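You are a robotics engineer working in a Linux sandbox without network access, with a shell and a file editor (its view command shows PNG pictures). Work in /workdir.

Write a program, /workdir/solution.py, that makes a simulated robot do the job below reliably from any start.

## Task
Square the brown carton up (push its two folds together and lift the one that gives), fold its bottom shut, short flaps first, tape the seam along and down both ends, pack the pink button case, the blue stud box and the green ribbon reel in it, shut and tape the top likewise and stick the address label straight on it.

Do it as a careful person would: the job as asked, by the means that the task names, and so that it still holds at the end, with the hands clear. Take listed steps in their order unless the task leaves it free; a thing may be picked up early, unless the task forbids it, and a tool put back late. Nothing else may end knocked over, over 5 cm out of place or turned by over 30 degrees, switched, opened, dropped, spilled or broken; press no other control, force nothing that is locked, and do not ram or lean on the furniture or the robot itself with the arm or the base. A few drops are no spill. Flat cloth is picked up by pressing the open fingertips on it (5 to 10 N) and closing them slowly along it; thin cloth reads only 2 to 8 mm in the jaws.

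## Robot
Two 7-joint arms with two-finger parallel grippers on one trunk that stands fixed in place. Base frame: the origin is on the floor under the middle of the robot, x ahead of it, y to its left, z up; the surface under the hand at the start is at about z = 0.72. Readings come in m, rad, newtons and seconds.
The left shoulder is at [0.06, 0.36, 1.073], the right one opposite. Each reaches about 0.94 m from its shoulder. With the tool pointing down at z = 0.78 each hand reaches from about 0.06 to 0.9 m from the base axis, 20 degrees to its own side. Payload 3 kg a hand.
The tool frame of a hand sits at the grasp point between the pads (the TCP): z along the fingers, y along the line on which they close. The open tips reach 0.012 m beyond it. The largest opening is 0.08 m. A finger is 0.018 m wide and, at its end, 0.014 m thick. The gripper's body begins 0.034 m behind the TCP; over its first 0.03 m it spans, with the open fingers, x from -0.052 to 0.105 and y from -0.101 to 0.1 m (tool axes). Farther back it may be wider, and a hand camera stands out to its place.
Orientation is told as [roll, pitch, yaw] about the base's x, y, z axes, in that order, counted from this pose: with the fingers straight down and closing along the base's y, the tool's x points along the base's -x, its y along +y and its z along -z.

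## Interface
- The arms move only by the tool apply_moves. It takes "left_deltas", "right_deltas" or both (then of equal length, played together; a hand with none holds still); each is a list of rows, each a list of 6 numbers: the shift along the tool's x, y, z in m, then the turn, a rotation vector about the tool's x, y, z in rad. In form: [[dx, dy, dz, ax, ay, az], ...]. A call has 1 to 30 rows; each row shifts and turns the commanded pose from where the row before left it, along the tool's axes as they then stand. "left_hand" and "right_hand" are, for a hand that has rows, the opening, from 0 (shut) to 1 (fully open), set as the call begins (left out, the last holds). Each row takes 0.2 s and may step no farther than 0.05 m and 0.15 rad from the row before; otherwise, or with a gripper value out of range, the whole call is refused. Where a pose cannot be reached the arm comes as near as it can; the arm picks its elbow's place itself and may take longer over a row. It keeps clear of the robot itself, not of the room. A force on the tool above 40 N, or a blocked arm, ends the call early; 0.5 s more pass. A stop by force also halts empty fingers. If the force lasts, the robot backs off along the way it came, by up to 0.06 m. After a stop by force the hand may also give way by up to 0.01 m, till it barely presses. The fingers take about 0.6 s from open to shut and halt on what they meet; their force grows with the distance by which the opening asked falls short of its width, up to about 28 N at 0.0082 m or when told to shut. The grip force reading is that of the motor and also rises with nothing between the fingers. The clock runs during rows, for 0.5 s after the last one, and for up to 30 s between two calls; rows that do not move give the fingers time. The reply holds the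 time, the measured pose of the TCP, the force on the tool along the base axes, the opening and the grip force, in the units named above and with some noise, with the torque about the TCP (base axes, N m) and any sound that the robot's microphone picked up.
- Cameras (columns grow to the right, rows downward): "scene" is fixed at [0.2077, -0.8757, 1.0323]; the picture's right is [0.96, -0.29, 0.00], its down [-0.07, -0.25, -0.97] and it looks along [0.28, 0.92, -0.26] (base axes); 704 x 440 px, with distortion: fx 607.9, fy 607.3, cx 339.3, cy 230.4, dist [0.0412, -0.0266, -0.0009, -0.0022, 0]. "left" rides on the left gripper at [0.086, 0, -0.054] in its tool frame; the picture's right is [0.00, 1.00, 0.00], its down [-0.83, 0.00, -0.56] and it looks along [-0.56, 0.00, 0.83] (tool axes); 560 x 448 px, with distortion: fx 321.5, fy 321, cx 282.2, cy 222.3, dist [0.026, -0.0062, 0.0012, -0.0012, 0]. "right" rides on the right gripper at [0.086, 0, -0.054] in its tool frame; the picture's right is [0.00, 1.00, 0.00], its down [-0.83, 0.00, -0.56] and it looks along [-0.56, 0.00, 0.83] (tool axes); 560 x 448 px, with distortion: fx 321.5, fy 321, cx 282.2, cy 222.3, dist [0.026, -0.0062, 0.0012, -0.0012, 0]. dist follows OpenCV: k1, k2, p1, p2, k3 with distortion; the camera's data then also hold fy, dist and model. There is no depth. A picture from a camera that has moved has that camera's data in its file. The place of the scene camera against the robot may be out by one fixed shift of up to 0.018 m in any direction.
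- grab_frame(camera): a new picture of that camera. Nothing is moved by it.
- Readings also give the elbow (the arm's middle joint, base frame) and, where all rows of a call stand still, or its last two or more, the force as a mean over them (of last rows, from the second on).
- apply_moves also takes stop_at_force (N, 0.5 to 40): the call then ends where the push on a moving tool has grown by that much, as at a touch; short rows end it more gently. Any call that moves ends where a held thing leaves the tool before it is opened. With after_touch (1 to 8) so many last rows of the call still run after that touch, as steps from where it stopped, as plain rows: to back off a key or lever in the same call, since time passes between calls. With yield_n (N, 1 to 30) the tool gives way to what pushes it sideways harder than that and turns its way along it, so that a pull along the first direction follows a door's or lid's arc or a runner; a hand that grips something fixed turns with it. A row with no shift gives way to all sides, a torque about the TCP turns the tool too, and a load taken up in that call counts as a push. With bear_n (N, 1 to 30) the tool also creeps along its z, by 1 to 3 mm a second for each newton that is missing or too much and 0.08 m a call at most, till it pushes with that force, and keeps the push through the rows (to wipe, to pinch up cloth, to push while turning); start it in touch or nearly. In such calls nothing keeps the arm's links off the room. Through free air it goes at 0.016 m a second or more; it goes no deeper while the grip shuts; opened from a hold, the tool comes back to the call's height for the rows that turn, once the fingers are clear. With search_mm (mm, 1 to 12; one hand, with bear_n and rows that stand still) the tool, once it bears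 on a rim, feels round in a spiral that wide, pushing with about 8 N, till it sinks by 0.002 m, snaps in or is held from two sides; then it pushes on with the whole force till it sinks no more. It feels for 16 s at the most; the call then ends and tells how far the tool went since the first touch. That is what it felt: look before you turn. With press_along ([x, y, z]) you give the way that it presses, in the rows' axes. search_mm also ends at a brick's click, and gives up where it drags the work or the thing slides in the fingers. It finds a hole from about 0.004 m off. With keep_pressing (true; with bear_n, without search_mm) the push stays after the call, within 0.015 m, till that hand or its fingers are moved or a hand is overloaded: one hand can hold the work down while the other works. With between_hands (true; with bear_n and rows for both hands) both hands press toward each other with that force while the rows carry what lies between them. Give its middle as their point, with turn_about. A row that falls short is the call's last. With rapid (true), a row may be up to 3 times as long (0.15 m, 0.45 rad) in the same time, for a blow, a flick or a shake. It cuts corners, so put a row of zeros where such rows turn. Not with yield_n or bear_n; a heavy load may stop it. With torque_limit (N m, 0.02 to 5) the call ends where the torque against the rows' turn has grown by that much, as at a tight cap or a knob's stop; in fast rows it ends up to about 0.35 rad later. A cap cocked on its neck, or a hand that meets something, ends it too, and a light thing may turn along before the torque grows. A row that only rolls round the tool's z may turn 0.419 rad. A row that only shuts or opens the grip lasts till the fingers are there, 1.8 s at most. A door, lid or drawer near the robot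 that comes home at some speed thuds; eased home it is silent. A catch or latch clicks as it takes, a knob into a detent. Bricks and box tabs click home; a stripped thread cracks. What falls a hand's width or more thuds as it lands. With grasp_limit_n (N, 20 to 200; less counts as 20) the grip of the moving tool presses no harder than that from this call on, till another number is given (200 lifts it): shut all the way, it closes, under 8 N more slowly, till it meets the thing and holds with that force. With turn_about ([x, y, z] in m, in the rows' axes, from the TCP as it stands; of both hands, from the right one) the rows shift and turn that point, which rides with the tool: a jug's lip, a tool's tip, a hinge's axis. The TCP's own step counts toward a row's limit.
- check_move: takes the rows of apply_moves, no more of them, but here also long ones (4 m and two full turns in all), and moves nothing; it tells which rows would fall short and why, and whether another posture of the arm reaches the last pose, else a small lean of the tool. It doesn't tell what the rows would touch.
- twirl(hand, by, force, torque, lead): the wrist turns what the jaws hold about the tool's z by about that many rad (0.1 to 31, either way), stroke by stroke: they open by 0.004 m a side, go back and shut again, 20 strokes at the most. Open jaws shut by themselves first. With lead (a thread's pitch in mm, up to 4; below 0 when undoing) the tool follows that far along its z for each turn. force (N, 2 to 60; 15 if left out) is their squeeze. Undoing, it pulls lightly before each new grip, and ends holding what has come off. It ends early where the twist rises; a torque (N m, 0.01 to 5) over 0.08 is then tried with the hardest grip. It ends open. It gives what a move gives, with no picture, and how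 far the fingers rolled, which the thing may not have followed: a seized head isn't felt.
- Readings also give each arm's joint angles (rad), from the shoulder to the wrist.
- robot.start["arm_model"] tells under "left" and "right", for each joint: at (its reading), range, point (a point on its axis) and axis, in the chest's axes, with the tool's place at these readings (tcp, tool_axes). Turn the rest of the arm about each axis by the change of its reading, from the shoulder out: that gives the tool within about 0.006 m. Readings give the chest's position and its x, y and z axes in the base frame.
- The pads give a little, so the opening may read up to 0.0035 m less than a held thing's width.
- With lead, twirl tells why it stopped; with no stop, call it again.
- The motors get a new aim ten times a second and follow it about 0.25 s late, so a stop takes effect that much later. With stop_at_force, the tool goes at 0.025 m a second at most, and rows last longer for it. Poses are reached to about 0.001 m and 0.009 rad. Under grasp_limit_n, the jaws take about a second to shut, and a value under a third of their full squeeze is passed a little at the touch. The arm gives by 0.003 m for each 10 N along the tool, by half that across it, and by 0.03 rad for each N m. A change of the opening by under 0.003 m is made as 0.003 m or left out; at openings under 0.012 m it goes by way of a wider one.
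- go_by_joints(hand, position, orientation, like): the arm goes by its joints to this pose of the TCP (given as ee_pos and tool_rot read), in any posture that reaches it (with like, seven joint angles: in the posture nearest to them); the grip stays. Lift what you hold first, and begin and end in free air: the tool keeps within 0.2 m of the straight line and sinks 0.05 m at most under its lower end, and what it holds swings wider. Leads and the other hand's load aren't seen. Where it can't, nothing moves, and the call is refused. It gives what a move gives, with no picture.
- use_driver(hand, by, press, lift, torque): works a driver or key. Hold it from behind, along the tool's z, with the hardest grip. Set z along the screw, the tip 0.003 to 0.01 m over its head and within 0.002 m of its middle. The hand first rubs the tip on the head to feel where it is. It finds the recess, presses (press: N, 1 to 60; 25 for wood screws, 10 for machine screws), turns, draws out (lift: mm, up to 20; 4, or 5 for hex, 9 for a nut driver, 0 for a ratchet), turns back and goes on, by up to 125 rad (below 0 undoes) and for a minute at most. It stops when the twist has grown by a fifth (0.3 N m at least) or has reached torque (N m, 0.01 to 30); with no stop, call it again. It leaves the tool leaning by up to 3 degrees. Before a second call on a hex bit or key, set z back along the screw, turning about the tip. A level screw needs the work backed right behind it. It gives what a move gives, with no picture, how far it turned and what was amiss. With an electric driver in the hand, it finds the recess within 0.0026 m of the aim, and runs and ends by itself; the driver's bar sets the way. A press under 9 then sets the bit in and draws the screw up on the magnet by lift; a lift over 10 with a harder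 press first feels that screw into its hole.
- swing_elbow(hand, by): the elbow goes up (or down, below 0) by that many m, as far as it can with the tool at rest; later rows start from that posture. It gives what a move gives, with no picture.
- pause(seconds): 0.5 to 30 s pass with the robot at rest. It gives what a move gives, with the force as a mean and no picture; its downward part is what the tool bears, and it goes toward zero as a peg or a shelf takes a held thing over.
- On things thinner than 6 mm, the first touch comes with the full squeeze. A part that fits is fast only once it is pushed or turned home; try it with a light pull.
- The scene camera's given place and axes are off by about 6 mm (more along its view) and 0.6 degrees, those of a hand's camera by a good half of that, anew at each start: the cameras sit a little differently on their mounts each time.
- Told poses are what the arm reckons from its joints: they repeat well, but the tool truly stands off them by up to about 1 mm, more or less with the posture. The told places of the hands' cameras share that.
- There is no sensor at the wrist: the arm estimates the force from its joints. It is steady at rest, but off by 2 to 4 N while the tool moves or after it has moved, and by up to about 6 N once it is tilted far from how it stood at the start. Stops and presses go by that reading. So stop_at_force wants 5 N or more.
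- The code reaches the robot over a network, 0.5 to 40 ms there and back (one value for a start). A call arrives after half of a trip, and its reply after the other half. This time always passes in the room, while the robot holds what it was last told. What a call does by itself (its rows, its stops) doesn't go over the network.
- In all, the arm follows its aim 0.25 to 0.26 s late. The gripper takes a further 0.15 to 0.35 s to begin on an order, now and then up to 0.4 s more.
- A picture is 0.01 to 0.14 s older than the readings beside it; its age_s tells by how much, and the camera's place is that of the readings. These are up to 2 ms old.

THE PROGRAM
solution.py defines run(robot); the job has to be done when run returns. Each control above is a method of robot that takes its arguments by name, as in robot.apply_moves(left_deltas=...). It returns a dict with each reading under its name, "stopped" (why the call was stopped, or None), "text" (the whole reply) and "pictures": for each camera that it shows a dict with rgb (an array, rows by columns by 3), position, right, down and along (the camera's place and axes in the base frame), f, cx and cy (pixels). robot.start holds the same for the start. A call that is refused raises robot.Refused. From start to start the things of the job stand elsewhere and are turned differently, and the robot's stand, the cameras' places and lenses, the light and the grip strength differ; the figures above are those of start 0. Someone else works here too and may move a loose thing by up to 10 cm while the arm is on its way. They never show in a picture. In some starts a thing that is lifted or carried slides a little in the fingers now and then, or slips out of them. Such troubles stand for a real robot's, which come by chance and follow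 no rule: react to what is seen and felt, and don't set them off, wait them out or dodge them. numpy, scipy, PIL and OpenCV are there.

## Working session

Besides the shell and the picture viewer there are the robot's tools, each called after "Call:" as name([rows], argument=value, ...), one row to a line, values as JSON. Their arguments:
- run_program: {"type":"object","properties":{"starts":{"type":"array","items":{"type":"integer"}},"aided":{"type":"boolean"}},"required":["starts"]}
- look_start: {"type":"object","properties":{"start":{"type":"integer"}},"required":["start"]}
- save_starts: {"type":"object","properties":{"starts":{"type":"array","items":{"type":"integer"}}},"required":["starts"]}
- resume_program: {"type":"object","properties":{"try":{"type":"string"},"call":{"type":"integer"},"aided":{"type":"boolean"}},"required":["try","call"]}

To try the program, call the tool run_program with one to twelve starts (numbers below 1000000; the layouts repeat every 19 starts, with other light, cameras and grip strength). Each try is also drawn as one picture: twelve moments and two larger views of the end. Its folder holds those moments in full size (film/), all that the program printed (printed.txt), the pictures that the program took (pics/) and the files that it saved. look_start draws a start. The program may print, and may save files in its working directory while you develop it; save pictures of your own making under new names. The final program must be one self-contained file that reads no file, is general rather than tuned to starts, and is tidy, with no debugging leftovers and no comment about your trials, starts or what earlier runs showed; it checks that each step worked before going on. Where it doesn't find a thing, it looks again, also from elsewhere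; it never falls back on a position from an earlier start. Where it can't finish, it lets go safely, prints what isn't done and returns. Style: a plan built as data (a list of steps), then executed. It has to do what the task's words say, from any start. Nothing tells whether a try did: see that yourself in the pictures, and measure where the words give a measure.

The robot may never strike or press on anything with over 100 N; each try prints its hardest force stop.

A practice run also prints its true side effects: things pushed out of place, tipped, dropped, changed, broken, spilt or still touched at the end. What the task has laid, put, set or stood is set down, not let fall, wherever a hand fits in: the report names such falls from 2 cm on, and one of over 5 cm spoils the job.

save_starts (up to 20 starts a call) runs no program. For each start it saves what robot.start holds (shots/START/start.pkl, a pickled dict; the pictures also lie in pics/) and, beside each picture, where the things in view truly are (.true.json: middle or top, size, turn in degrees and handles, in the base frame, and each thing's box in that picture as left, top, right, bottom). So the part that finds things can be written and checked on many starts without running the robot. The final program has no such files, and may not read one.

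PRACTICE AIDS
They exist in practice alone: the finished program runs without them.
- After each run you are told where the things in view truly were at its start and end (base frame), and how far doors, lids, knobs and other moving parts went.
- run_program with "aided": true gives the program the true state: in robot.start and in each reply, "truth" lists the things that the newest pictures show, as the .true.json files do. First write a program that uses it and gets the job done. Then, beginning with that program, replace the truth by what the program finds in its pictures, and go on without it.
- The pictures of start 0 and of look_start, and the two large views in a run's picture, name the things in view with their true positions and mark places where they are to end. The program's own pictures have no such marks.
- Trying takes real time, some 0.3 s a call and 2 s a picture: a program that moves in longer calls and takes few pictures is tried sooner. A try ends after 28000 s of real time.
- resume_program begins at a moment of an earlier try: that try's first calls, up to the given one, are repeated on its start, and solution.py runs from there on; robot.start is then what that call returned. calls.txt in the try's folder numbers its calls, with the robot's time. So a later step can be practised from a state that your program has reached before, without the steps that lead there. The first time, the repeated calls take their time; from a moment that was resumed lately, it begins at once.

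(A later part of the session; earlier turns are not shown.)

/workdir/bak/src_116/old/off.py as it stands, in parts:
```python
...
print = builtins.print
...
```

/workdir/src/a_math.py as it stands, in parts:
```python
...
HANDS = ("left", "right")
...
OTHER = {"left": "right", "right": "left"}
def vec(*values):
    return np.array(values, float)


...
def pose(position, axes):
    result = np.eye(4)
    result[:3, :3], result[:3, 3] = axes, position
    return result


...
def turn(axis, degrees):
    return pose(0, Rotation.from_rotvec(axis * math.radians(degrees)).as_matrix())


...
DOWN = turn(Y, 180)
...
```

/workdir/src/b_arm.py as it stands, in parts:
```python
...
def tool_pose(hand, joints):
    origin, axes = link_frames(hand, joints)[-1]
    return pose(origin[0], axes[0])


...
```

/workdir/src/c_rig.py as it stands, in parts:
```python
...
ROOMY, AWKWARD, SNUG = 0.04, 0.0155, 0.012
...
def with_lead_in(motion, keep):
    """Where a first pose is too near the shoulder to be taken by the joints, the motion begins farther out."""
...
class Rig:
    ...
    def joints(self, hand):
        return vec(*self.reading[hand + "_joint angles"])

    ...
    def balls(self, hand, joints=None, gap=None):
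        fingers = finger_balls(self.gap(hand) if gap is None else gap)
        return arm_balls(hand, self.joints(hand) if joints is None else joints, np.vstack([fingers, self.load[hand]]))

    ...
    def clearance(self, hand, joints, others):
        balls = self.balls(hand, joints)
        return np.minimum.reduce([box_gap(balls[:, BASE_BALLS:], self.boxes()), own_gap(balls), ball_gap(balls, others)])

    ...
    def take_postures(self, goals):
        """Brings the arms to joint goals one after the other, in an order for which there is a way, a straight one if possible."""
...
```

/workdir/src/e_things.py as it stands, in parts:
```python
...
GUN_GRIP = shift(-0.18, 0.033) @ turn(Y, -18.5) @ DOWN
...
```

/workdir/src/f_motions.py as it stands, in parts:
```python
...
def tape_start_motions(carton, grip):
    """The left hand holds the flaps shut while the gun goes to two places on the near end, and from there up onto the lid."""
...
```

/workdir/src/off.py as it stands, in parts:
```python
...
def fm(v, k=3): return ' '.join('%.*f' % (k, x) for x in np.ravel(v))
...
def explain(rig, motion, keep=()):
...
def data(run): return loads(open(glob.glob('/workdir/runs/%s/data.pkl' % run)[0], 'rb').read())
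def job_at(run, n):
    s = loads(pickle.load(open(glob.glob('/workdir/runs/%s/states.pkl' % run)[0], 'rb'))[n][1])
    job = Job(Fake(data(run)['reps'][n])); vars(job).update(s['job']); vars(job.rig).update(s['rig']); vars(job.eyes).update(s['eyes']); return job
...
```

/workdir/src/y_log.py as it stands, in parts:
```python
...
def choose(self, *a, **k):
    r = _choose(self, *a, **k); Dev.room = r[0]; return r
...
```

```bash
cd /workdir; cat > /tmp/a.py <<'E'
exec(open('/workdir/src/off.py').read())
D = data('116_start92')['reps']
for n in range(160, 200):
    r = D[n]; print(n, r['control'][:8], 'L', fm(r['left_ee_pos']), fm(r['left_joint angles'], 2), 'F', fm(r['left_wrist_force'], 0), '| R', fm(r['right_ee_pos']), fm(r['right_joint angles'], 2), 'F', fm(r['right_wrist_force'], 0), r['right_finger_gap'], (r.get('stopped') or '')[:20])
E
python3 /tmp/a.py 2>&1 | cut -c1-220; sed -n 60,125p src/off.py | cut -c1-220; cat src/b_arm.py | sed -n 1,174p
```

```text
160 go_by_jo L 0.471 0.328 1.180 0.07 -0.42 -0.15 2.24 0.35 1.43 -1.03 F -1 -1 0 | R 0.425 -0.471 0.950 1.73 0.97 -1.91 2.82 1.41 0.99 -1.29 F 0 -2 -5 0.0218 
161 go_by_jo L 0.507 0.217 1.231 0.30 -0.24 -0.27 2.03 0.71 1.57 -1.89 F -3 2 1 | R 0.425 -0.471 0.950 1.73 0.97 -1.91 2.82 1.41 0.99 -1.29 F 0 -1 -4 0.0218 
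162 go_by_jo L 0.507 0.218 1.231 0.30 -0.24 -0.27 2.03 0.71 1.57 -1.88 F -4 1 2 | R 0.476 -0.317 0.936 1.55 0.74 -1.73 2.54 1.34 1.48 -0.70 F 0 -2 -4 0.0218 
163 go_by_jo L 0.507 0.217 1.231 0.30 -0.24 -0.27 2.03 0.71 1.57 -1.88 F -4 1 2 | R 0.480 -0.197 1.032 1.37 0.52 -1.53 2.27 1.28 1.98 -0.12 F 1 0 -2 0.0218 
164 go_by_jo L 0.507 0.217 1.231 0.30 -0.24 -0.27 2.03 0.71 1.56 -1.88 F -3 2 2 | R 0.530 -0.043 0.967 1.28 0.78 -1.15 1.79 1.22 1.85 -0.13 F 1 -1 -3 0.0218 
165 go_by_jo L 0.507 0.217 1.231 0.30 -0.24 -0.27 2.03 0.71 1.56 -1.88 F -3 2 1 | R 0.453 0.023 1.104 1.10 0.73 -0.92 1.39 1.16 2.43 0.70 F 0 2 -5 0.0218 
166 apply_mo L 0.507 0.217 1.231 0.30 -0.24 -0.27 2.03 0.71 1.56 -1.88 F -3 2 1 | R 0.452 0.023 1.105 1.10 0.73 -0.92 1.39 1.16 2.44 0.70 F 0 2 -5 0.0218 
167 grab_fra L 0.507 0.217 1.231 0.30 -0.24 -0.27 2.03 0.71 1.56 -1.88 F -3 2 1 | R 0.452 0.023 1.105 1.10 0.73 -0.92 1.39 1.16 2.44 0.70 F 0 2 -5 0.0218 
168 go_by_jo L 0.507 0.217 1.231 0.30 -0.24 -0.27 2.03 0.71 1.56 -1.88 F -4 2 2 | R 0.379 0.049 1.351 0.75 0.32 -0.32 1.41 1.48 2.43 0.86 F 1 -0 -4 0.0218 
169 go_by_jo L 0.507 0.217 1.231 0.30 -0.24 -0.27 2.03 0.71 1.57 -1.88 F -4 2 2 | R 0.163 -0.004 1.579 0.56 -0.08 0.15 1.43 1.79 2.42 1.02 F 2 3 -5 0.0218 
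170 go_by_jo L 0.507 0.217 1.231 0.30 -0.24 -0.27 2.03 0.71 1.56 -1.88 F -3 2 2 | R 0.340 0.097 1.251 0.09 0.49 0.74 1.47 0.97 2.12 1.22 F 0 0 -4 0.0218 
171 go_by_jo L 0.507 0.217 1.231 0.30 -0.24 -0.27 2.03 0.71 1.56 -1.88 F -3 2 2 | R 0.453 0.022 1.104 -0.38 1.02 1.31 1.51 0.18 1.82 1.39 F 1 -0 -3 0.0218 
172 go_by_jo L 0.293 0.323 1.572 0.28 -0.68 -0.21 1.44 0.35 1.93 -1.87 F -1 0 0 | R 0.453 0.023 1.104 -0.38 1.02 1.31 1.51 0.19 1.83 1.39 F 1 1 -3 0.0218 
173 go_by_jo L -0.130 0.430 1.622 -0.52 -0.65 -1.24 0.70 1.22 2.65 -2.43 F 3 0 -0 | R 0.453 0.022 1.104 -0.38 1.02 1.31 1.51 0.19 1.83 1.39 F 1 2 -4 0.0218 
174 go_by_jo L 0.181 0.617 1.595 -0.02 -0.43 -1.04 1.03 0.81 2.28 -1.54 F 0 1 1 | R 0.453 0.022 1.104 -0.38 1.02 1.31 1.51 0.19 1.82 1.39 F -0 2 -4 0.0218 
175 go_by_jo L 0.499 0.458 1.442 0.54 -0.28 -0.77 1.39 0.31 1.84 -0.62 F -1 1 1 | R 0.453 0.022 1.104 -0.38 1.02 1.31 1.51 0.19 1.82 1.39 F -1 2 -4 0.0218 
176 go_by_jo L 0.548 0.111 1.252 1.06 -0.10 -0.52 1.73 -0.16 1.42 0.29 F 0 0 0 | R 0.453 0.022 1.104 -0.38 1.02 1.31 1.51 0.19 1.83 1.39 F -0 -1 -3 0.0218 
177 go_by_jo L 0.431 -0.068 1.205 1.41 -0.07 -0.46 1.83 -0.28 1.28 0.95 F 3 2 8 | R 0.454 0.017 1.093 -0.39 1.02 1.30 1.53 0.18 1.81 1.35 F 1 -0 -2 0.022 stopped (right hand)
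178 apply_mo L 0.432 -0.062 1.226 1.41 -0.04 -0.45 1.74 -0.32 1.40 0.95 F -1 1 0 | R 0.454 0.019 1.177 -0.39 0.95 1.37 1.42 0.26 1.90 1.46 F 1 -0 -4 0.0218 stopped in row 11 (l
179 go_by_jo L 0.432 -0.062 1.225 1.40 -0.04 -0.45 1.75 -0.32 1.39 0.95 F -0 1 0 | R 0.628 -0.107 1.086 -0.35 0.45 0.67 1.62 0.52 1.42 0.81 F 1 1 -3 0.0218 
180 go_by_jo L 0.432 -0.063 1.225 1.40 -0.04 -0.45 1.75 -0.32 1.39 0.95 F -0 1 -0 | R 0.554 -0.284 1.108 -0.33 -0.07 0.39 2.03 0.26 1.36 0.30 F 1 -0 -4 0.0218 
181 go_by_jo L 0.432 -0.063 1.225 1.40 -0.04 -0.45 1.75 -0.32 1.39 0.95 F -0 1 -0 | R 0.421 -0.434 1.147 -0.20 -0.60 -0.00 2.45 -0.01 1.29 -0.19 F 0 -1 -3 0.0218 
182 go_by_jo L 0.406 -0.077 1.167 1.39 -0.00 -0.43 1.82 -0.16 1.35 0.34 F 1 1 1 | R 0.423 -0.434 1.147 -0.19 -0.60 -0.01 2.45 -0.00 1.29 -0.20 F -0 -0 -4 0.0218 
183 go_by_jo L 0.377 -0.087 1.116 1.36 0.03 -0.40 1.89 -0.02 1.32 -0.26 F -0 1 0 | R 0.422 -0.434 1.147 -0.19 -0.60 -0.01 2.45 -0.00 1.29 -0.20 F 0 -1 -3 0.0218 
184 apply_mo L 0.377 -0.087 1.116 1.36 0.03 -0.40 1.89 -0.02 1.32 -0.26 F -0 1 0 | R 0.423 -0.434 1.147 -0.19 -0.60 -0.01 2.45 -0.00 1.29 -0.20 F 1 -1 -3 0.0218 
185 grab_fra L 0.377 -0.087 1.116 1.36 0.03 -0.40 1.89 -0.02 1.32 -0.26 F -0 1 0 | R 0.423 -0.434 1.147 -0.19 -0.60 -0.01 2.45 -0.00 1.29 -0.20 F 1 -1 -3 0.0218 
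186 apply_mo L 0.377 -0.087 1.116 1.36 0.03 -0.40 1.89 -0.02 1.32 -0.26 F -0 1 0 | R 0.422 -0.433 1.247 -0.19 -0.58 -0.01 2.18 -0.01 1.54 -0.19 F 0 -1 -4 0.0218 
187 go_by_jo L 0.377 -0.087 1.116 1.36 0.03 -0.40 1.89 -0.02 1.32 -0.26 F 0 1 0 | R 0.422 -0.433 1.247 -0.19 -0.58 -0.01 2.18 -0.01 1.54 -0.19 F -0 -1 -4 0.0218 
188 go_by_jo L 0.377 -0.087 1.116 1.36 0.03 -0.40 1.89 -0.02 1.32 -0.26 F 0 1 0 | R 0.422 -0.433 1.147 -0.19 -0.60 -0.01 2.45 -0.01 1.29 -0.19 F 0 -3 -4 0.0218 
189 apply_mo L 0.377 -0.087 1.116 1.36 0.03 -0.40 1.89 -0.02 1.32 -0.26 F 0 1 0 | R 0.422 -0.433 1.147 -0.19 -0.60 -0.01 2.45 -0.01 1.29 -0.19 F 0 -3 -4 0.0218 
190 grab_fra L 0.377 -0.087 1.116 1.36 0.03 -0.40 1.89 -0.02 1.32 -0.26 F 0 1 0 | R 0.422 -0.433 1.147 -0.19 -0.60 -0.01 2.45 -0.01 1.29 -0.19 F 0 -3 -4 0.0218 
191 go_by_jo L 0.487 0.191 1.144 0.61 -0.29 -0.23 2.17 -0.02 1.30 -0.23 F -1 1 0 | R 0.422 -0.433 1.147 -0.19 -0.60 -0.01 2.45 -0.01 1.29 -0.19 F -1 -3 -5 0.0218 
192 go_by_jo L 0.422 0.433 1.147 -0.19 -0.60 -0.00 2.45 -0.01 1.29 -0.19 F -1 1 1 | R 0.422 -0.433 1.147 -0.19 -0.60 -0.01 2.45 -0.01 1.29 -0.19 F -1 -2 -5 0.0218 
193 go_by_jo L 0.423 0.433 1.147 -0.19 -0.60 -0.00 2.45 -0.01 1.29 -0.19 F -1 1 1 | R 0.460 -0.358 1.091 -0.93 -0.83 0.75 2.60 0.82 1.16 -0.80 F 0 -2 -4 0.0218 
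194 go_by_jo L 0.423 0.432 1.147 -0.19 -0.60 -0.00 2.45 -0.01 1.29 -0.19 F -1 1 0 | R 0.449 -0.480 0.899 -1.63 -0.96 1.49 2.74 1.60 0.95 -1.39 F 0 -2 -4 0.0218 
195 apply_mo L 0.423 0.432 1.147 -0.19 -0.60 -0.00 2.45 -0.01 1.29 -0.19 F -1 1 0 | R 0.425 -0.471 0.769 -1.88 -1.03 1.97 2.70 2.08 0.90 -1.65 F 0 -1 -3 0.0218 
196 apply_mo L 0.423 0.432 1.147 -0.19 -0.60 -0.00 2.45 -0.01 1.29 -0.19 F -1 1 0 | R 0.425 -0.471 0.751 -1.92 -1.06 2.03 2.67 2.13 0.90 -1.67 F 1 -2 -4 0.0218 
197 apply_mo L 0.423 0.432 1.147 -0.19 -0.60 -0.00 2.45 -0.01 1.29 -0.19 F -1 1 0 | R 0.425 -0.471 0.750 -1.92 -1.06 2.03 2.67 2.14 0.91 -1.67 F -0 -1 0 0.0499 
198 pause L 0.423 0.432 1.147 -0.19 -0.60 -0.00 2.45 -0.01 1.29 -0.19 F -1 1 0 | R 0.425 -0.471 0.750 -1.92 -1.06 2.03 2.67 2.14 0.91 -1.67 F -0 -1 0 0.0499 
199 apply_mo L 0.423 0.432 1.147 -0.19 -0.60 -0.00 2.45 -0.01 1.29 -0.19 F -1 1 0 | R 0.425 -0.471 0.899 -1.52 -0.94 1.44 2.82 1.60 0.93 -1.39 F 0 -2 1 0.0499 
def data(run): return loads(open(glob.glob('/workdir/runs/%s/data.pkl' % run)[0], 'rb').read())
def job_at(run, n):
    s = loads(pickle.load(open(glob.glob('/workdir/runs/%s/states.pkl' % run)[0], 'rb'))[n][1])
    job = Job(Fake(data(run)['reps'][n])); vars(job).update(s['job']); vars(job.rig).update(s['rig']); vars(job.eyes).update(s['eyes']); return job
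def trace(run, a, b, hands=HANDS, frame=None):
    D = data(run)['reps']
    for n in range(a, b + 1):
        r = D[n]
        if r['control'] == 'grab_frame': continue
        for h in hands:
            aim = D[n + 1]['aim'][h] if n + 1 in D else r['aim'][h]; p = vec(*r[h + '_ee_pos'])
            print(n, r['control'][:5], 't=%.1f' % r['t'], h[0], 'p', fm(p, 4), 'e', fm((p - aim[:3, 3]) * 1000, 1), 'F', fm(r[h + '_wrist_force'], 1), 'g', r[h + '_finger_gap'], 'q', fm(r[h + '_joint angles'], 2) if join
def pic_files(run):
    """call number -> picture file"""
    d = glob.glob('/workdir/runs/%s' % run)[0]; D = data(run)['reps']
    calls = [n for n in sorted(D) if D[n]['control'] == 'grab_frame']
    files = sorted((f for f in glob.glob(d + '/pics/*.png') if not os.path.basename(f).startswith('000')), key=lambda f: int(os.path.basename(f).split('_')[0]))
    return dict(zip(calls[::-1], files[::-1]))
def mont(items, cols=3, scale=0.7, out='/tmp/m.png'):
    ims = []
    for it in items:
        label, im = it if isinstance(it, tuple) else (os.path.basename(it), cv2.imread(it))
        im = cv2.resize(im, None, fx=scale, fy=scale, interpolation=cv2.INTER_AREA if scale < 1 else cv2.INTER_CUBIC); cv2.putText(im, str(label), (4, 14), 0, 0.5, (0, 255, 255), 1); ims.append(im)
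    h, w = max(i.shape[0] for i in ims), max(i.shape[1] for i in ims); M = np.zeros((h * math.ceil(len(ims) / cols), w * cols, 3), np.uint8)
    for k, im in enumerate(ims): M[k // cols * h:k // cols * h + im.shape[0], k % cols * w:k % cols * w + im.shape[1]] = im
    cv2.imwrite(out, M)
def show(run, calls, **k):
    P = pic_files(run); mont([(n, cv2.imread(P[n])) for n in calls if n in P], **k)
import json
def load_pic(f):
    c = json.load(open(f[:-3] + 'json')); c['rgb'] = cv2.imread(f)[..., ::-1].copy(); c['file'] = f; c['hand'] = f[:-4].split('_')[-1]; return c
def survey_pics(st):
    d = glob.glob('/workdir/runs/07[01]_start%d' % st)[0]
    return [load_pic(f) for f in sorted(glob.glob(d + '/pics/*.png')) if not os.path.basename(f).startswith('000')]
def view_of(p, rep=None, errors=None):
    h = p['hand']; cam = pose(p['position'], vec(p['right'], p['down'], p['along']).T); tool = cam @ np.linalg.inv(CAMERA_MOUNT)
    f = finger_cover(rep[h + '_finger_gap'] if rep else 0.08); balls = np.c_[carry(tool, f[:, :3]), f[:, 3]]
    if rep: o = OTHER[h]; balls = np.vstack([balls, arm_balls(o, vec(*rep[o + '_joint angles']), finger_balls(rep[o + '_finger_gap']))[0, FOREARM_BALLS:]])
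    v = View(p, h, balls)
    if errors: v.frame = v.frame @ errors[h]
    return v
class Run:
    def __init__(s, name):
        s.name = name; s.D = data(name); s.P = pic_files(name); f = '/tmp/off/cal_%s.pkl' % name
        if not os.path.exists(f): pickle.dump(mount_errors([view_of(load_pic(s.P[n]), s.D['reps'][n]) for n in sorted(s.P)[:6]]), open(f, 'wb'))
        s.errors = pickle.load(open(f, 'rb'))
    def views(s, calls): return [view_of(load_pic(s.P[n]), s.D['reps'][n], s.errors) for n in calls]
def overlay(view, wire, frame, angles, k=2, crop=None, gain=1.4):
    im = cv2.resize(np.uint8(np.clip(view.rgb[..., ::-1] * (gain * 0.6 + 0.4 * view.clear[..., None] * gain), 0, 255)), None, fx=k, fy=k, interpolation=cv2.INTER_CUBIC)
    p, a, seen = wire.visible(frame, angles, [view]); px = view.project(p[seen[0]])[0]
    for q in px:
        if abs(q) < 3000: cv2.circle(im, (int(((q.real + .5) * k - .5) * 8), int(((q.imag + .5) * k - .5) * 8)), 8, (255, 255, 0), -1, cv2.LINE_AA, 3)
    if crop:
        c = ((px.real.max() + px.real.min()) / 2 * k, (px.imag.max() + px.imag.min()) / 2 * k); im = cv2.getRectSubPix(im, (crop, crop), (float(round(c[0])) + .5, float(round(c[1])) + .5))
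    return im
def surveyed(run, k=0):
    """a Job after the survey of a run, without the places"""
    f = '/tmp/off/sv_%s_%d.pkl' % (run, k); D = data(run); P = pic_files(run); calls = sorted(P)[9 * k:9 * k + 9]
    job = Job(Fake(D['reps'][calls[-1]]))
    if not os.path.exists(f):
        job.eyes.sweep = lambda **_: [view_of(load_pic(P[n]), D['reps'][n]) for n in calls]
        found = job.eyes.survey(0); pickle.dump((found, {n: [tuple(b) for b in bs] for n, bs in job.rig.obstacles.items()}, job.eyes.table), open(f, 'wb'))
    found, obs, job.eyes.table = pickle.load(open(f, 'rb')); job.rig.obstacles = {n: [Box(*b) for b in bs] for n, bs in obs.items()}
    for n, s in found.items(): job.note(n, s)
    for h in HANDS: job.rig.reading[h + '_joint angles'] = list(REST); job.rig.aim[h] = tool_pose(h, REST)
    return job


# ---------------------------------------------------------------- model of the arms

LINKS = [(0, 0, 0), (0, 0, -1), (0, 0.316, 1), (0.0825, 0, 1), (-0.0825, 0.384, -1), (0, 0, 1), (0.088, 0, 1)]
FLANGE_TO_TCP = 0.207
JOINT_LOW = vec(-2.862, -1.728, -2.862, 0.105, -2.862, -0.576, -3.648)
JOINT_HIGH = vec(2.862, 1.728, 2.862, 3.037, 2.862, 3.124, 2.077)
RIGHT_LINKS = [np.array(balls) for balls in (
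    [(0, -.07, 0, .06), (0, -.02, 0, .06), (0, 0, -.12, .06), (0, 0, -.18, .062), (0, 0, -.26, .08)],
    [(0, 0, .02, .06), (0, 0, .07, .06), (0, -.07, .03, .055), (0, -.12, 0, .058), (0, -.17, 0, .058)],
    [(0, 0, -.06, .055), (0, 0, -.1, .058), (.04, .03, -.035, .055), (.0825, .06, 0, .066), (.0825, .02, 0, .055)],
    [(0, 0, .02, .055), (0, 0, .06, .066), (-.04, .035, .03, .055), (-.0825, .105, 0, .058), (-.0825, .06, 0, .055)],
    [(0, 0, -.22, .056), (0, .047, -.18, .05), (0, 0, -.17, .055), (0, .062, -.135, .05), (0, .072, -.09, .048),
     (0, .078, -.05, .049), (0, .045, 0, .05), (0, .08, 0, .052)],
    [(0, 0, 0, .05), (.045, .015, 0, .05), (.088, .05, 0, .056), (.088, -.01, 0, .05)],
    [(0, 0, .075, .046), (.035, .035, .082, .028), (.048, .048, .085, .022)])]
LINK_BALLS = {"right": RIGHT_LINKS,
              "left": [balls * ((1, 1, -1, 1) if index % 2 else (1, -1, 1, 1)) for index, balls in enumerate(RIGHT_LINKS)]}
BASE_BALLS, UPPER_ARM_BALLS, ELBOW_BALLS, FOREARM_BALLS, WRIST_BALLS, ARM_BALLS = 5, 15, 20, 26, 32, 35
HAND_BALLS = np.array(
    [(0, y, -.054, .021) for y in np.linspace(-.083, .083, 7)] + [(0, y, -.08, .03) for y in np.linspace(-.072, .072, 5)]
    + [(-.037, y, z, .017) for y in (-.004, .004) for z in (-.06, -.075)]
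    + [(x, y, z, .015) for x, z in ((.083, -.07), (.101, -.058)) for y in (-.01, .01)] + [(.055, 0, -.095, .016)])
NOTHING = np.zeros((0, 4))


def joint_signs(hand):
    mirror = -SIDE[hand]
    return vec(mirror, 1, mirror, -1, mirror, -1, mirror), vec(0, 0, 0, 0, 0, math.pi, mirror * math.pi / 4)


def shoulder(hand):
    return vec(0.06, 0.36 * SIDE[hand], 1.073)


def hand_mount(hand):
    return turn(Z, 180 + 45 * SIDE[hand])[:3, :3]


def link_step(index, angles):
    length, offset, twist = LINKS[index]
    tilt = np.array([[1, 0, 0], [0, 0, -twist], [0, twist, 0]]) if twist else np.eye(3)
    spin = np.zeros((len(angles), 3, 3))
    spin[:, 0, 0] = spin[:, 1, 1] = np.cos(angles)
    spin[:, 1, 0] = np.sin(angles)
    spin[:, 0, 1], spin[:, 2, 2] = -spin[:, 1, 0], 1
    return X * length + tilt[:, 2] * offset, tilt @ spin


def link_frames(hand, joints):
    """Origins and axes of the seven links and the tool, for rows of joint angles."""
    signs, zero = joint_signs(hand)
    angles = np.atleast_2d(joints) * signs + zero
    origin, axes, frames = shoulder(hand)[None], np.eye(3)[None], []
    for index in range(7):
        offset, rotation = link_step(index, angles[:, index])
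        origin, axes = origin + axes @ offset + np.zeros((len(angles), 1)), axes @ rotation
        frames.append((origin, axes))
    return frames + [(origin + axes[:, :, 2] * FLANGE_TO_TCP, axes @ hand_mount(hand))]


def tool_pose(hand, joints):
    origin, axes = link_frames(hand, joints)[-1]
    return pose(origin[0], axes[0])


def finger_balls(gap):
    return np.array([(0, side * (gap / 2 + y), z, radius) for side in (-1, 1)
                     for y, z, radius in ((.007, .003, .009), (.014, -.02, .013))])


def finger_cover(gap):
    """Balls that cover the fingers in their own camera's picture."""
    return np.array([(0, side * (gap / 2 + y), z, radius) for side in (-1, 1)
                     for y, z, radius in ((.007, .004, .011), (.009, -.005, .012), (.015, -.018, .014), (.02, -.03, .017))])


def placed_balls(origins, axes, balls):
    result = np.empty((len(origins), len(balls), 4), np.float32)
    result[..., :3], result[..., 3] = origins[:, None] + balls[:, :3] @ axes.swapaxes(1, 2), balls[:, 3]
    return result


def arm_balls(hand, joints, extra=NOTHING):
    """Balls that enclose the arm, the hand and whatever extra rides with the tool."""
    groups = LINK_BALLS[hand] + [np.vstack([HAND_BALLS, extra])]
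    return np.concatenate([placed_balls(*frame, balls) for frame, balls in zip(link_frames(hand, joints), groups)], 1)


def ball_gap(first, second):
    a, b = first[..., :3], second[..., :3]
    squares = (a * a).sum(-1)[..., None] + (b * b).sum(-1)[..., None, :] - 2 * a @ b.swapaxes(-1, -2)
    return ((np.sqrt(np.abs(squares)) - second[..., None, :, 3]).min(-1) - first[..., 3]).min(-1)


def own_gap(balls):
    """How far the wrist, the hand and its load stay from their own arm."""
    gap = ball_gap(balls[..., ARM_BALLS:, :], balls[..., :UPPER_ARM_BALLS, :])
    gap = np.minimum(gap, ball_gap(balls[..., FOREARM_BALLS:ARM_BALLS, :], balls[..., :BASE_BALLS, :]))
    load = balls[..., ARM_BALLS + len(HAND_BALLS):, :]
    return np.minimum(gap, ball_gap(load, balls[..., :FOREARM_BALLS + 2, :])) if load.shape[-2] else gap


def fold_gap(balls):
    """How far the forearm stays from the shoulder; where it comes too near, the arm swings its elbow away by itself."""
    return ball_gap(balls[..., ELBOW_BALLS:FOREARM_BALLS, :], balls[..., :BASE_BALLS + 3, :]) + 0.012


def joint_margin(joints):
    return np.minimum(joints - JOINT_LOW, JOINT_HIGH - joints).min(-1)


def postures(hand, target, margin=0.2, count=120):
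    """All joint angles that reach a pose, sampled along the last joint."""
    signs, zero = joint_signs(hand)
    last = np.linspace(JOINT_LOW[6] + margin, JOINT_HIGH[6] - margin, count) * signs[6] + zero[6]
    offset, rotation = link_step(6, last)
    axes6 = target[:3, :3] @ hand_mount(hand).T @ rotation.transpose(0, 2, 1)
    back = shoulder(hand) - (target[:3, 3] - FLANGE_TO_TCP * target[:3, 2] - axes6 @ offset)
    upper, fore, knee = LINKS[2][1], LINKS[4][1], LINKS[3][0]
    a, b = math.hypot(upper, knee), math.hypot(fore, knee)
    found = []
    with np.errstate(invalid="ignore"):
        elbow = np.arccos((a * a + b * b - (back ** 2).sum(1)) / (2 * a * b))
        elbow += math.atan2(upper, knee) + math.atan2(fore, knee) - 2 * math.pi
        across = np.sign(knee - knee * np.cos(elbow) - upper * np.sin(elbow))
        along = knee * np.sin(elbow) - upper * np.cos(elbow) - fore
        back6 = np.einsum("nji,nj->ni", axes6, back)
        rise = np.arcsin(along / np.hypot(back6[:, 0], back6[:, 1]))
        for bend in (rise, math.pi - rise):
            bend = (bend - np.arctan2(back6[:, 1], back6[:, 0]) + 1) % (2 * math.pi) - 1
            axes5 = axes6 @ link_step(5, bend)[1].transpose(0, 2, 1)
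            back5 = np.einsum("nji,nj->ni", axes5, back)
            twist = np.arctan2(-back5[:, 1] * across, back5[:, 0] * across)
            axes3 = axes5 @ link_step(4, twist)[1].transpose(0, 2, 1) @ link_step(3, elbow)[1].transpose(0, 2, 1)
            for s in (1, -1):
                found.append(np.stack([np.arctan2(s * axes3[:, 1, 2], s * axes3[:, 0, 2]), s * np.arccos(axes3[:, 2, 2]),
                                       np.arctan2(s * axes3[:, 2, 1], -s * axes3[:, 2, 0]), elbow, twist, bend, last], 1))
    joints = (np.vstack(found) - zero) * signs
    return joints[joint_margin(joints) > margin]


def joint_step(hand, joints, target):
    """A damped least-motion step toward a pose that spares joints at their limits; gives the joints and the former error."""
    frames = link_frames(hand, joints)
    tcp, axes = frames[-1]
    spins = np.stack([frame[1][:, :, 2] for frame in frames[:7]], 1) * joint_signs(hand)[0][:, None]
    levers = tcp[:, None] - np.stack([frame[0] for frame in frames[:7]], 1)
    columns = np.concatenate([np.cross(spins, levers), spins], -1)
    error = np.c_[target[:3, 3] - tcp, np.cross(axes.transpose(0, 2, 1), target[:3, :3].T).sum(1) / 2]
    for _ in range(2):
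        change = (columns @ np.linalg.solve(columns.transpose(0, 2, 1) @ columns + 2e-5 * np.eye(6), error[..., None]))[..., 0]
        change /= np.maximum(1, np.abs(change).max(1, keepdims=True) / 0.3)
        beyond = (joints + change < JOINT_LOW + 0.03) | (joints + change > JOINT_HIGH - 0.03)
        if not beyond.any():
            break
        columns[beyond] = 0
    return joints + change, np.linalg.norm(error * (1, 1, 1, 0.2, 0.2, 0.2), axis=1)


def follow(hand, joints, path):
    """Joint angles along a path of small steps, as the arm finds them, from each first posture that gets through."""
    ways = np.array(np.atleast_2d(joints), float)[:, None]
    for target in path:
        joints, error = joint_step(hand, ways[:, -1], target)
        for _ in range(4):
            far = error > 0.004
            if far.any():
                joints[far], error[far] = joint_step(hand, joints[far], target)
        ways = np.concatenate([ways, joints[:, None]], 1)[(error <= 0.004) & (joint_margin(joints) > 0)]
        if not len(ways):
            break
    return ways
```

```bash
cd /workdir; cat > /tmp/a.py <<'E'
exec(open('/workdir/src/off.py').read())
D = data('116_start92')['reps']; job = job_at('116_start92', 159); rig = job.rig
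qr = vec(*D[176]['right_joint angles']); br = rig.balls('right', qr, 0.022)[0]
def gap(q, br=br):
    bl = rig.balls('left', q, 0.08)[0]; d = np.linalg.norm(bl[:, None, :3] - br[None, :, :3], axis=-1) - bl[:, None, 3] - br[None, :, 3]; k = np.unravel_index(d.argmin(), d.shape); return '%.0f l%d r%d' % (1000 * d.min(), *k)
q0, q1 = (vec(*D[n]['left_joint angles']) for n in (176, 177))
for p in np.linspace(0, 1.6, 9): q = q0 + p * (q1 - q0); print('%.1f' % p, gap(q), fm(tool_pose('left', q)[:3, 3]))
print('at 177', gap(q1, rig.balls('right', vec(*D[177]['right_joint angles']), 0.022)[0]))
print('at 178', gap(vec(*D[178]['left_joint angles']), rig.balls('right', vec(*D[178]['right_joint angles']), 0.022)[0]))
print(D[177]['stopped'], D[177]['t'] - D[176]['t'], [round(D[n]['t'] - D[n - 1]['t'], 1) for n in range(168, 178)])
# goal
for h in HANDS: rig.reading[h + '_joint angles'] = D[167][h + '_joint angles']; rig.aim[h] = D[168]['aim'][h]
rig.reading['right_finger_gap'] = 0.0218
c = job.where['carton']._replace(short=90, long=90)
r, goals, m = rig.choose(tape_start_motions(c, GUN_GRIP), bearable=SNUG); print(r, {h: fm(q, 2) for h, q in goals.items()}, explain(rig, m))
for m in tape_start_motions(c, GUN_GRIP):
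    m = with_lead_in(m, ()); print(explain(rig, m), '| keep', explain(rig, m, ('right',)))
E
python3 /tmp/a.py 2>&1 | cut -c1-220; grep -n "^17[5-8] " runs/116_start92/calls.txt
```

```text
0.0 42 l56 r52 0.548 0.111 1.252
0.2 16 l56 r52 0.531 0.072 1.242
0.4 9 l56 r51 0.511 0.035 1.233
0.6 -6 l58 r54 0.488 -0.001 1.224
0.8 -12 l58 r53 0.461 -0.035 1.214
1.0 26 l59 r68 0.431 -0.067 1.205
1.2 57 l41 r68 0.399 -0.097 1.196
1.4 70 l42 r13 0.364 -0.124 1.186
1.6 50 l42 r13 0.327 -0.148 1.177
at 177 25 l58 r68
at 178 -1 l41 r68
stopped (right hand): the force on the tool passed its limit at 42 N (the readings are from after the stop); the commanded pose is now the measured one 1.6999999999999886 [4.0, 1.7, 1.8, 1.8, 1.7, 2.4, 2.7, 1.9, 2.7, 1.7
0.022386137 {'left': '1.76 0.49 -0.70 1.81 -0.23 0.90 1.61', 'right': '-0.40 1.07 1.36 1.52 0.14 1.81 1.43'} 22 arms @0%; 43 l:stand b19 @92%
16 arms @46%; 34 l:stand b19 @92% [r m0.03 s0.1] | keep -24 arms @0%; -10 l:stand b13 @92%
14 arms @46%; 65 r:wall b30 @21% | keep -24 arms @3%; -21 l:stand b13 @92%
22 arms @0%; 43 l:stand b19 @92% | keep -23 arms @3%; -21 l:stand b13 @88%
31 arms @0%; 36 l:stand b19 @92% | keep -12 arms @3%; -3 l:stand b13 @29%
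175:175 348.3 s go_by_joints
176:176 351.0 s go_by_joints
177:177 352.7 s go_by_joints
178:178 355.5 s apply_moves
```

```bash
cd /workdir; cat > /tmp/a.py <<'E'
exec(open('/workdir/src/off.py').read())
DD = data('116_start92'); D = DD['reps']; job = job_at('116_start92', 159); rig = job.rig
T = lambda r, h: pose(r[h + '_ee_pos'], Rotation.from_euler('xyz', r[h + '_tool_rot']).as_matrix()) @ DOWN
lk = [l for l in DD['looks'] if l[1] == 'held gun'][0]; grip = turn(X, 90) @ np.linalg.inv(lk[5].frame) @ T(D[167], 'right')
for h in HANDS: rig.reading[h + '_joint angles'] = D[167][h + '_joint angles']; rig.aim[h] = D[168]['aim'][h]
rig.reading['right_finger_gap'] = 0.0218; print([D[n]['left_finger_gap'] for n in range(160, 180)])
c = job.where['carton']._replace(short=90, long=90)
r, goals, m = rig.choose(tape_start_motions(c, grip), bearable=SNUG); print(r, {h: fm(q, 2) for h, q in goals.items()}, explain(rig, m))
for n in range(172, 179): print(n, fm(D[n]['aim']['left'][:3, 3]), fm(D[n]['left_ee_pos']))
print(fm(tool_pose('left', goals['left'])[:3, 3]))
br = rig.balls('right', vec(*D[176]['right_joint angles']))[0]
q0 = vec(*D[176]['left_joint angles'])
for p in np.linspace(0, 1, 11): q = q0 + p * (goals['left'] - q0); print('%.1f' % p, '%.0f' % (1000 * rig.clearance('left', q[None], br)[0]), fm(q, 2), fm(tool_pose('left', q)[:3, 3]))
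E
python3 /tmp/a.py 2>&1 | cut -c1-220
```

```text
[0.08, 0.08, 0.08, 0.08, 0.08, 0.08, 0.08, 0.08, 0.08, 0.08, 0.08, 0.08, 0.08, 0.08, 0.08, 0.08, 0.08, 0.08, 0.08, 0.08]
0.02221607 {'left': '1.76 0.49 -0.70 1.81 -0.23 0.90 1.61', 'right': '-0.40 1.07 1.36 1.51 0.14 1.81 1.43'} 22 arms @0%; 43 l:stand b19 @92%
172 0.507 0.217 1.231 0.293 0.323 1.572
173 0.294 0.322 1.571 -0.130 0.430 1.622
174 -0.130 0.430 1.621 0.181 0.617 1.595
175 0.182 0.617 1.595 0.499 0.458 1.442
176 0.500 0.457 1.441 0.548 0.111 1.252
177 0.549 0.110 1.252 0.431 -0.068 1.205
178 0.431 -0.068 1.205 0.432 -0.062 1.226
0.391 -0.205 0.984
0.0 42 1.06 -0.10 -0.52 1.73 -0.16 1.42 0.29 0.548 0.111 1.252
0.1 12 1.13 -0.04 -0.54 1.74 -0.17 1.37 0.42 0.547 0.072 1.225
0.2 1 1.20 0.02 -0.55 1.75 -0.17 1.32 0.56 0.542 0.034 1.198
0.3 -9 1.27 0.08 -0.57 1.76 -0.18 1.26 0.69 0.533 -0.003 1.171
0.4 -24 1.34 0.14 -0.59 1.76 -0.19 1.21 0.82 0.520 -0.038 1.143
0.5 -18 1.41 0.20 -0.61 1.77 -0.19 1.16 0.95 0.505 -0.072 1.116
0.6 -17 1.48 0.26 -0.63 1.78 -0.20 1.11 1.08 0.487 -0.103 1.089
0.7 6 1.55 0.32 -0.64 1.79 -0.21 1.06 1.21 0.466 -0.132 1.062
0.8 40 1.62 0.38 -0.66 1.80 -0.21 1.00 1.35 0.443 -0.159 1.035
0.9 19 1.69 0.43 -0.68 1.80 -0.22 0.95 1.48 0.418 -0.184 1.009
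1.0 20 1.76 0.49 -0.70 1.81 -0.23 0.90 1.61 0.391 -0.205 0.984
```

```bash
cd /workdir; cat >> /tmp/a.py <<'E'
st = {h: rig.joints(h) for h in HANDS}; print('start room', rig.clearance('left', st['left'][None], br), rig.clearance('left', goals['left'][None], br))
for seed in range(6):
    rig.random = np.random.default_rng(seed); got = []
    rig.travel = lambda hand, route: got.append((hand, route)); t = time.time(); rig.take_postures(goals); now = dict(st)
    for hand, route in got:
        o = rig.balls(OTHER[hand], now[OTHER[hand]])[0]; out = []
        for q in route: out.append('%.0f' % (1000 * rig.clearance(hand, np.linspace(now[hand], q, 60), o).min())); now[hand] = q
        print(seed, hand, out, end=' | ')
    print('%.1fs' % (time.time() - t))
E
python3 /tmp/a.py 2>&1 | cut -c1-220 | tail -7; ls runs/116_start92/; grep -n "177\|176" runs/116_start92/printed.txt | head
```

```text
start room [0.1084] [0.02]
0 right ['13', '77'] | 0 left ['40'] | 0 right ['29', '20', '12'] | 1.9s
1 right ['13', '12'] | 1 left ['52', '36', '32', '27'] | 2.6s
2 right ['13', '33'] | 2 left ['40'] | 2 right ['23', '12'] | 1.9s
3 right ['13', '25', '12'] | 3 left ['95', '27'] | 6.2s
4 right ['13', '29'] | 4 left ['40'] | 4 right ['22', '12'] | 2.8s
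5 right ['13', '35'] | 5 left ['40'] | 5 right ['63', '12'] | 2.9s
calls.txt
data.pkl
film
film.png
log.txt
pics
printed.txt
solution.py
states.pkl
```

```bash
cd /workdir; cat src/h_eyes.py; ls runs/116_start92/pics | head -5; cat runs/116_start92/pics/$(ls runs/116_start92/pics | grep json | sed -n 5p)
```

```text
# ---------------------------------------------------------------- finding the things

Look = namedtuple("Look", "shape tint height step swing least angles", defaults=((),))
BUTTONS = [box for x in (-0.0245, 0, 0.0245) for y in (-0.012, 0.012) for box in drum(shift(x, y), 0.0115, 0.012, 4)]
HANDLE = Box(shift(-0.2295, 0.0335), vec(0.0635, 0.009, 0.0155))
PLATE = outline(vec((-0.18, 0.021), (-0.18, 0.076), (-0.075, 0.0775), (0.007, 0.006), (0.001, -0.003), (-0.046, 0.0075)), -0.028)
SHEET = Box(np.eye(4), vec(0.0575, 0.0385, 0.0003))
LOOKS = {
    "leaflet": Look(lambda _: leaflet_boxes(np.eye(4), 0.001), None, 0, 0.016, 25, 0.2),
    "label": Look(lambda _: [SHEET, block(shift(0.027, 0, -FEEDER_HEIGHT), 0.057, 0.059, 0.0735)], None, FEEDER_HEIGHT, 0.008, 180, 0.2),
    "stuck label": Look(lambda _: [SHEET], WOOD, 0, 0.006, 24, 0.2),
    "tape gun": Look(lambda _: [HANDLE] + drum(shift(-0.1055, 0.061, 0.0255), 0.0365, 0.0005), RED, GUN_HALF_HEIGHT, 0.006, 180, 0.18),
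    "overturned gun": Look(lambda _: [HANDLE] + PLATE, None, GUN_HALF_HEIGHT, 0.007, 180, 0.3),
    "held gun": Look(lambda _: moved(turn(X, -90), [HANDLE]), RED, 0, 0.004, 24, 0.2),
    "flat carton": Look(lambda _: panels(2.3), None, 0, 0.011, 90, 0.15),
    "pink button case": Look(lambda _: BUTTONS, PINK, 0.015, 0.005, 90, 0.07),
    "blue stud box": Look(lambda _: [Box(np.eye(4), GOODS["blue stud box"])], BLUE, 0.016, 0.005, 90, 0.15),
    REEL: Look(lambda _: drum(shift(z=0.0138), 0.0262, 0.0005) + drum(np.eye(4), 0.024, 0.013), GREEN, 0.014, 0.005, 0, 0.2),
    "squared carton": Look(lambda angles: tube_panels(*angles), None, 0, 0.008, 20, 0.12, (88,)),
    "lying carton": Look(lambda angles: moved(shift(0.0346), tube_panels(*angles, top=(90,) * 4)), None, 0, 0.008, 20, 0.12, (90,)),
    "carton": Look(None, None, 0, 0.008, 20, 0.12)}
SIGNS = {"leaflet": (lambda tones: 1 - WOOD(tones), 5, 0.4), "label": (by_dark_grey, 5, 0.6), "tape gun": (RED, 8, 0.1),
         "flat carton": (WOOD, 25, 0.9), **{name: (LOOKS[name].tint, 5, 0.3) for name in GOODS}}


def grid(step, xs, ys, z=0.0):
    return vec(*itertools.product(np.arange(*xs, step), np.arange(*ys, step), [z]))


def tint_shares(views, tint, points, blur=1):
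    """A tint at the points in each view, masked where the view doesn't show the point."""
    pixels = [view.project(points)[0] for view in views]
    return np.ma.array([sample(blurred(tint(view.tones), blur), each) for view, each in zip(views, pixels)],
                       mask=[sample(view.clear, each) < 0.5 for view, each in zip(views, pixels)])


def disc(step, radius):
    shifts = grid(step, *[(-radius, radius + step / 2)] * 2)
    return shifts[np.linalg.norm(shifts, axis=1) < 1.05 * radius]


def best_fits(wire, views, frames, angles, step):
    """Fits from each of the frames, the best first. Near the best ones it searches finely, as a like edge may have misled them."""
    fits = sorted((wire.refine(views, frame, angles, (0.8 * step, 0.002, 0.0007)) for frame in frames), key=lambda fit: -fit.score)
    fits += [wire.refine(views, frame, fit.angles, (0.0015, 0.0007)) for fit in fits[:2]
             for frame in wire.search(views, fit.frame, fit.angles, disc(0.3 * step, 1.5 * step), 8, 0.3 * step, 3)]
    return sorted(fits, key=lambda fit: -fit.score)


def table_corner(views):
    cells = grid(0.005, (0.1, 0.7), (-0.7, 0.7), TABLE).reshape(120, -1, 3)
    wood = np.ma.median(tint_shares(views, WOOD, cells), 0).filled(0) > 0.5
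    patches = cv2.connectedComponents(cv2.morphologyEx(np.uint8(wood), cv2.MORPH_OPEN, np.ones((3, 3))))[1]
    wood = patches == np.bincount(patches[wood]).argmax()
    front = np.percentile(np.where(wood, cells[..., 0], 9).min(0)[wood.any(0)], 45)
    return shift(front, np.percentile(np.where(wood, cells[..., 1], -9).max(1)[wood.any(1)], 60), TABLE)


def discover(name, views, table):
    """Seeks a thing wherever on the table there is a sign of it; None if it isn't made out."""
    look, (tint, blur, least) = LOOKS[name], SIGNS[name]
    wire = Wireframe(look.shape, vec(), look.tint)
    middle = wire.placed(np.eye(4), vec())[1].mean(0)
    spots = carry(table, grid(look.step, (0.01, 0.58), (-1.1, 0), look.height + middle[2]))
    spots = spots[tint_shares(views, tint, spots, blur).mean(0).filled(0) > least]
    if not len(spots):
        return None
    centre = np.median(spots, 0)
    frames = wire.search(views, shift(*centre - middle), vec(), spots - centre, look.swing, look.step, 12)
    fit = best_fits(wire, views, frames, vec(), look.step)[0]
    return fit.frame if fit.support > look.least else None


def wire_of(name, state):
    """The wireframe of a thing, with its frame and angles in a state."""
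    if isinstance(state, Standing):
        angles = vec(*flap_angles(state).values(), 89)
        return Wireframe(functools.partial(standing_panels, state.rim), angles, None), state.frame, angles
    angles = vec(*LOOKS[name].angles)
    return Wireframe(LOOKS[name].shape, angles, LOOKS[name].tint), state, angles


def find_fit(name, views, guess, radius=0.128):
    look, (wire, frame, angles) = LOOKS[name], wire_of(name, guess)
    swing = 24 if name in ("label", "tape gun", "flat carton") else look.swing
    frames = wire.search(views, frame, angles, disc(look.step, radius), swing, look.step, 6)
    fits = best_fits(wire, views, [frame, *frames], angles, look.step)
    if isinstance(guess, Standing) and np.min(guess.long) < 75:
        for fit in fits[:2]:
            for flap in range(4):
                fit = wire.swing(views, fit, flap, range(-72, 108, 7))
            fits.append(wire.refine(views, fit.frame, fit.angles, (0.004, 0.002, 0.0007)))
    return max(fits, key=lambda fit: fit.score)


def recognise(name, views, guess, **limits):
    """(score, state) of a thing that lies near where it is guessed to; the state is None if it isn't made out."""
    fit = find_fit(name, views, guess, **limits)
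    if fit.support < LOOKS[name].least or len(fit.angles) and abs(fit.angles[-1] - 90) > 20:
        return -1.0, None
    if not isinstance(guess, Standing):
        return fit.score, fit.frame
    long, short = fit.angles[:2], fit.angles[2:4]
    return fit.score, Standing(fit.frame, guess.rim, guess.short if long.min() > 35 else short, long)


def clutter_boxes(views, table, known, level, height):
    """Boxes of a height round what else reaches up to a level: where no view sees through to the bare wood."""
    cells = carry(table, grid(0.005, (0.03, 0.378), (-1.2, -0.03))).reshape(70, -1, 3)
    shares = tint_shares(views, BARE_WOOD, cells + (0, 0, level))
    unknown = box_gap(np.pad(cells + (0, 0, 0.02), ((0, 0), (0, 0), (0, 1)))[:, :, None], known) > 0.03
    solid = np.uint8((shares.max(0).filled(1) < 0.3) & (shares.count(0) > 2) & unknown)
    count, patches = cv2.connectedComponents(cv2.morphologyEx(solid, cv2.MORPH_OPEN, np.ones((4, 4))))
    outlines = [cv2.minAreaRect(np.float32(cells[patches == index][:, :2])) for index in range(1, count)]
    return [block(place(*middle, TABLE, yaw), *np.maximum(vec(*size) / 2, 0.019), height) for middle, size, yaw in outlines]


def is_gone(name, views, frame, screens):
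    """Whether the views that have a free sight of a place show that one of the goods has left it."""
    points = carry(frame, grid(0.25, (-0.75, 0.8), (-0.75, 0.8), 1) * GOODS[name])
    shares = tint_shares(views, LOOKS[name].tint, points, 2)
    shares[np.array([ray_hits(view.frame[:3, 3], points, screens) for view in views])] = np.ma.masked
    return shares.count() > 30 and shares.mean() < 0.15


def place_inside(name, views, carton):
    """How far along the open carton one of the goods lies in it; None if it isn't seen there."""
    cells = grid(0.004, (-0.06, 0.061), (-0.096, 0.097), 0.065 if name == REEL else 0.037)
    found = tint_shares(views, LOOKS[name].tint, carry(carton.frame, cells)).max(0).filled(0) > 0.5
    return cells[found, 1].mean() if found.sum() > 10 else None


def tape_shares(views, carton):
    """How much of the seam, and of each end wall just under it, is seen to be taped."""
    parts = [grid(0.005, (-0.01, 0.011), (-0.095, 0.096))]
    parts += [grid(0.005, (-0.01, 0.011), (-0.035, -0.009))[:, (0, 2, 1)] + (0, end * HALF_LENGTH, 0) for end in (1, -1)]
    facing = [views] + [[view for view in views if carry(np.linalg.inv(carton.frame), view.frame[:3, 3])[1] * end > 0] for end in (1, -1)]
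    return [np.mean(tint_shares(seeing, TAPE, carry(lid(carton), part)).max(0).filled(0) > 0.5) for part, seeing in zip(parts, facing)]


SURVEY = [("left", (0.47, 0.08, TABLE), 0.46, 12, 0), ("left", (0.52, 0, TABLE), 0.42, 25, -85), ("left", (0.72, -0.15, 0.8), 0.45, 50, -35),
          ("right", (0.47, -0.42, TABLE), 0.46, 12, 0), ("right", (0.52, -0.2, TABLE), 0.42, 25, 85), ("right", (0.72, -0.25, 0.8), 0.45, 50, 15),
          ("right", (0.6, -0.68, TABLE), 0.46, 30, -85), ("right", (0.62, -0.66, TABLE), 0.46, 10, 0), ("right", (0.62, -0.7, TABLE), 0.48, 35, 10)]
UNSEEN = [Box(shift(0.7, 0, 0.6), vec(0.5, 1.2, 0.25)), Box(shift(0.94, -0.5, 0.8), vec(0.2, 0.7, 0.2)),
          *wall_boxes(shift(0.235, 0.2, TABLE))]


class Eyes:
    """The hands' cameras."""

    def __init__(self, rig):
        self.rig = rig
        self.errors = dict.fromkeys(HANDS, np.eye(4))
        self.table = None

    def view(self, hand):
        rig = self.rig
        picture, fingers = rig.picture(hand), finger_cover(rig.gap(hand))
        fingers[:, :3] = carry(rig.measured(hand), fingers[:, :3])
        other = arm_balls(OTHER[hand], rig.joints(OTHER[hand]), finger_balls(rig.gap(OTHER[hand])))[0, FOREARM_BALLS:]
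        view = View(picture, hand, np.vstack([fingers, other]))
        view.frame = view.frame @ self.errors[hand]
        return view

    def look(self, target, distance, choices):
        """Views of a target from the first of the choices, {hand: (tilt, heading)}, that the empty hands can take."""
        choices = [{hand: angles for hand, angles in choice.items() if not len(self.rig.load[hand])} for choice in choices]
        motion = self.rig.perform(look_motions(target, distance, filter(None, choices)), least=0.01)
        return [self.view(hand) for hand in paths_of(motion.legs)]

    def sweep(self, count=len(SURVEY), swing=0):
        """Views of the whole table; with a swing, from other sides."""
        return [view for hand, target, distance, tilt, heading in SURVEY[:count]
                for view in self.look(target, distance, [{hand: (tilt, heading + swing + more)} for more in (0, 20, -20, -swing)])]

    def survey(self, swing):
        """Learns how the cameras sit and what stands in the way; gives the places of the things of the job."""
        obstacles = self.rig.obstacles
        obstacles["table"], self.errors = UNSEEN, dict.fromkeys(HANDS, np.eye(4))
        views = self.sweep(swing=swing)
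        self.errors = mount_errors(views)
        for view in views:
            view.frame = view.frame @ self.errors[view.hand]
        self.table = table_corner(views[:6])
        found = {name: discover(name, views[:6], self.table) for name in SIGNS}
        missing = [name for name, frame in found.items() if frame is None]
        require(not missing, "not to be seen: " + ", ".join(missing))
        obstacles.update(table=table_boxes(self.table), wall=wall_boxes(self.table), leaflet=leaflet_boxes(found.pop("leaflet")))
        known = obstacles["leaflet"] + [box for name, frame in found.items() for box in SIGHTS[name].boxes(frame)]
        obstacles["clutter"] = clutter_boxes(views, self.table, known, 0.055, 0.11) + clutter_boxes(views, self.table, known, 0.006, 0.012)
        return found
000_left.json
000_left.png
000_right.json
000_right.png
000_scene.json
{"position": [0.5038, 0.1773, 1.1007], "right": [0.9963, 0.086, 0.0001], "down": [0.0778, -0.9012, 0.4263], "along": [0.0367, -0.4247, -0.9046], "f": 321.5, "cx": 282.2, "cy": 222.3, "fy": 321.0, "dist": [0.026, -0.0062, 0.0012, -0.0012, 0], "model": "radial", "age_s": 0.041}
```

Call:
save_starts(starts=[92])

```text
shots/92: start.pkl, pics/000_scene.true.json, pics/000_right.true.json, pics/000_left.true.json
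```

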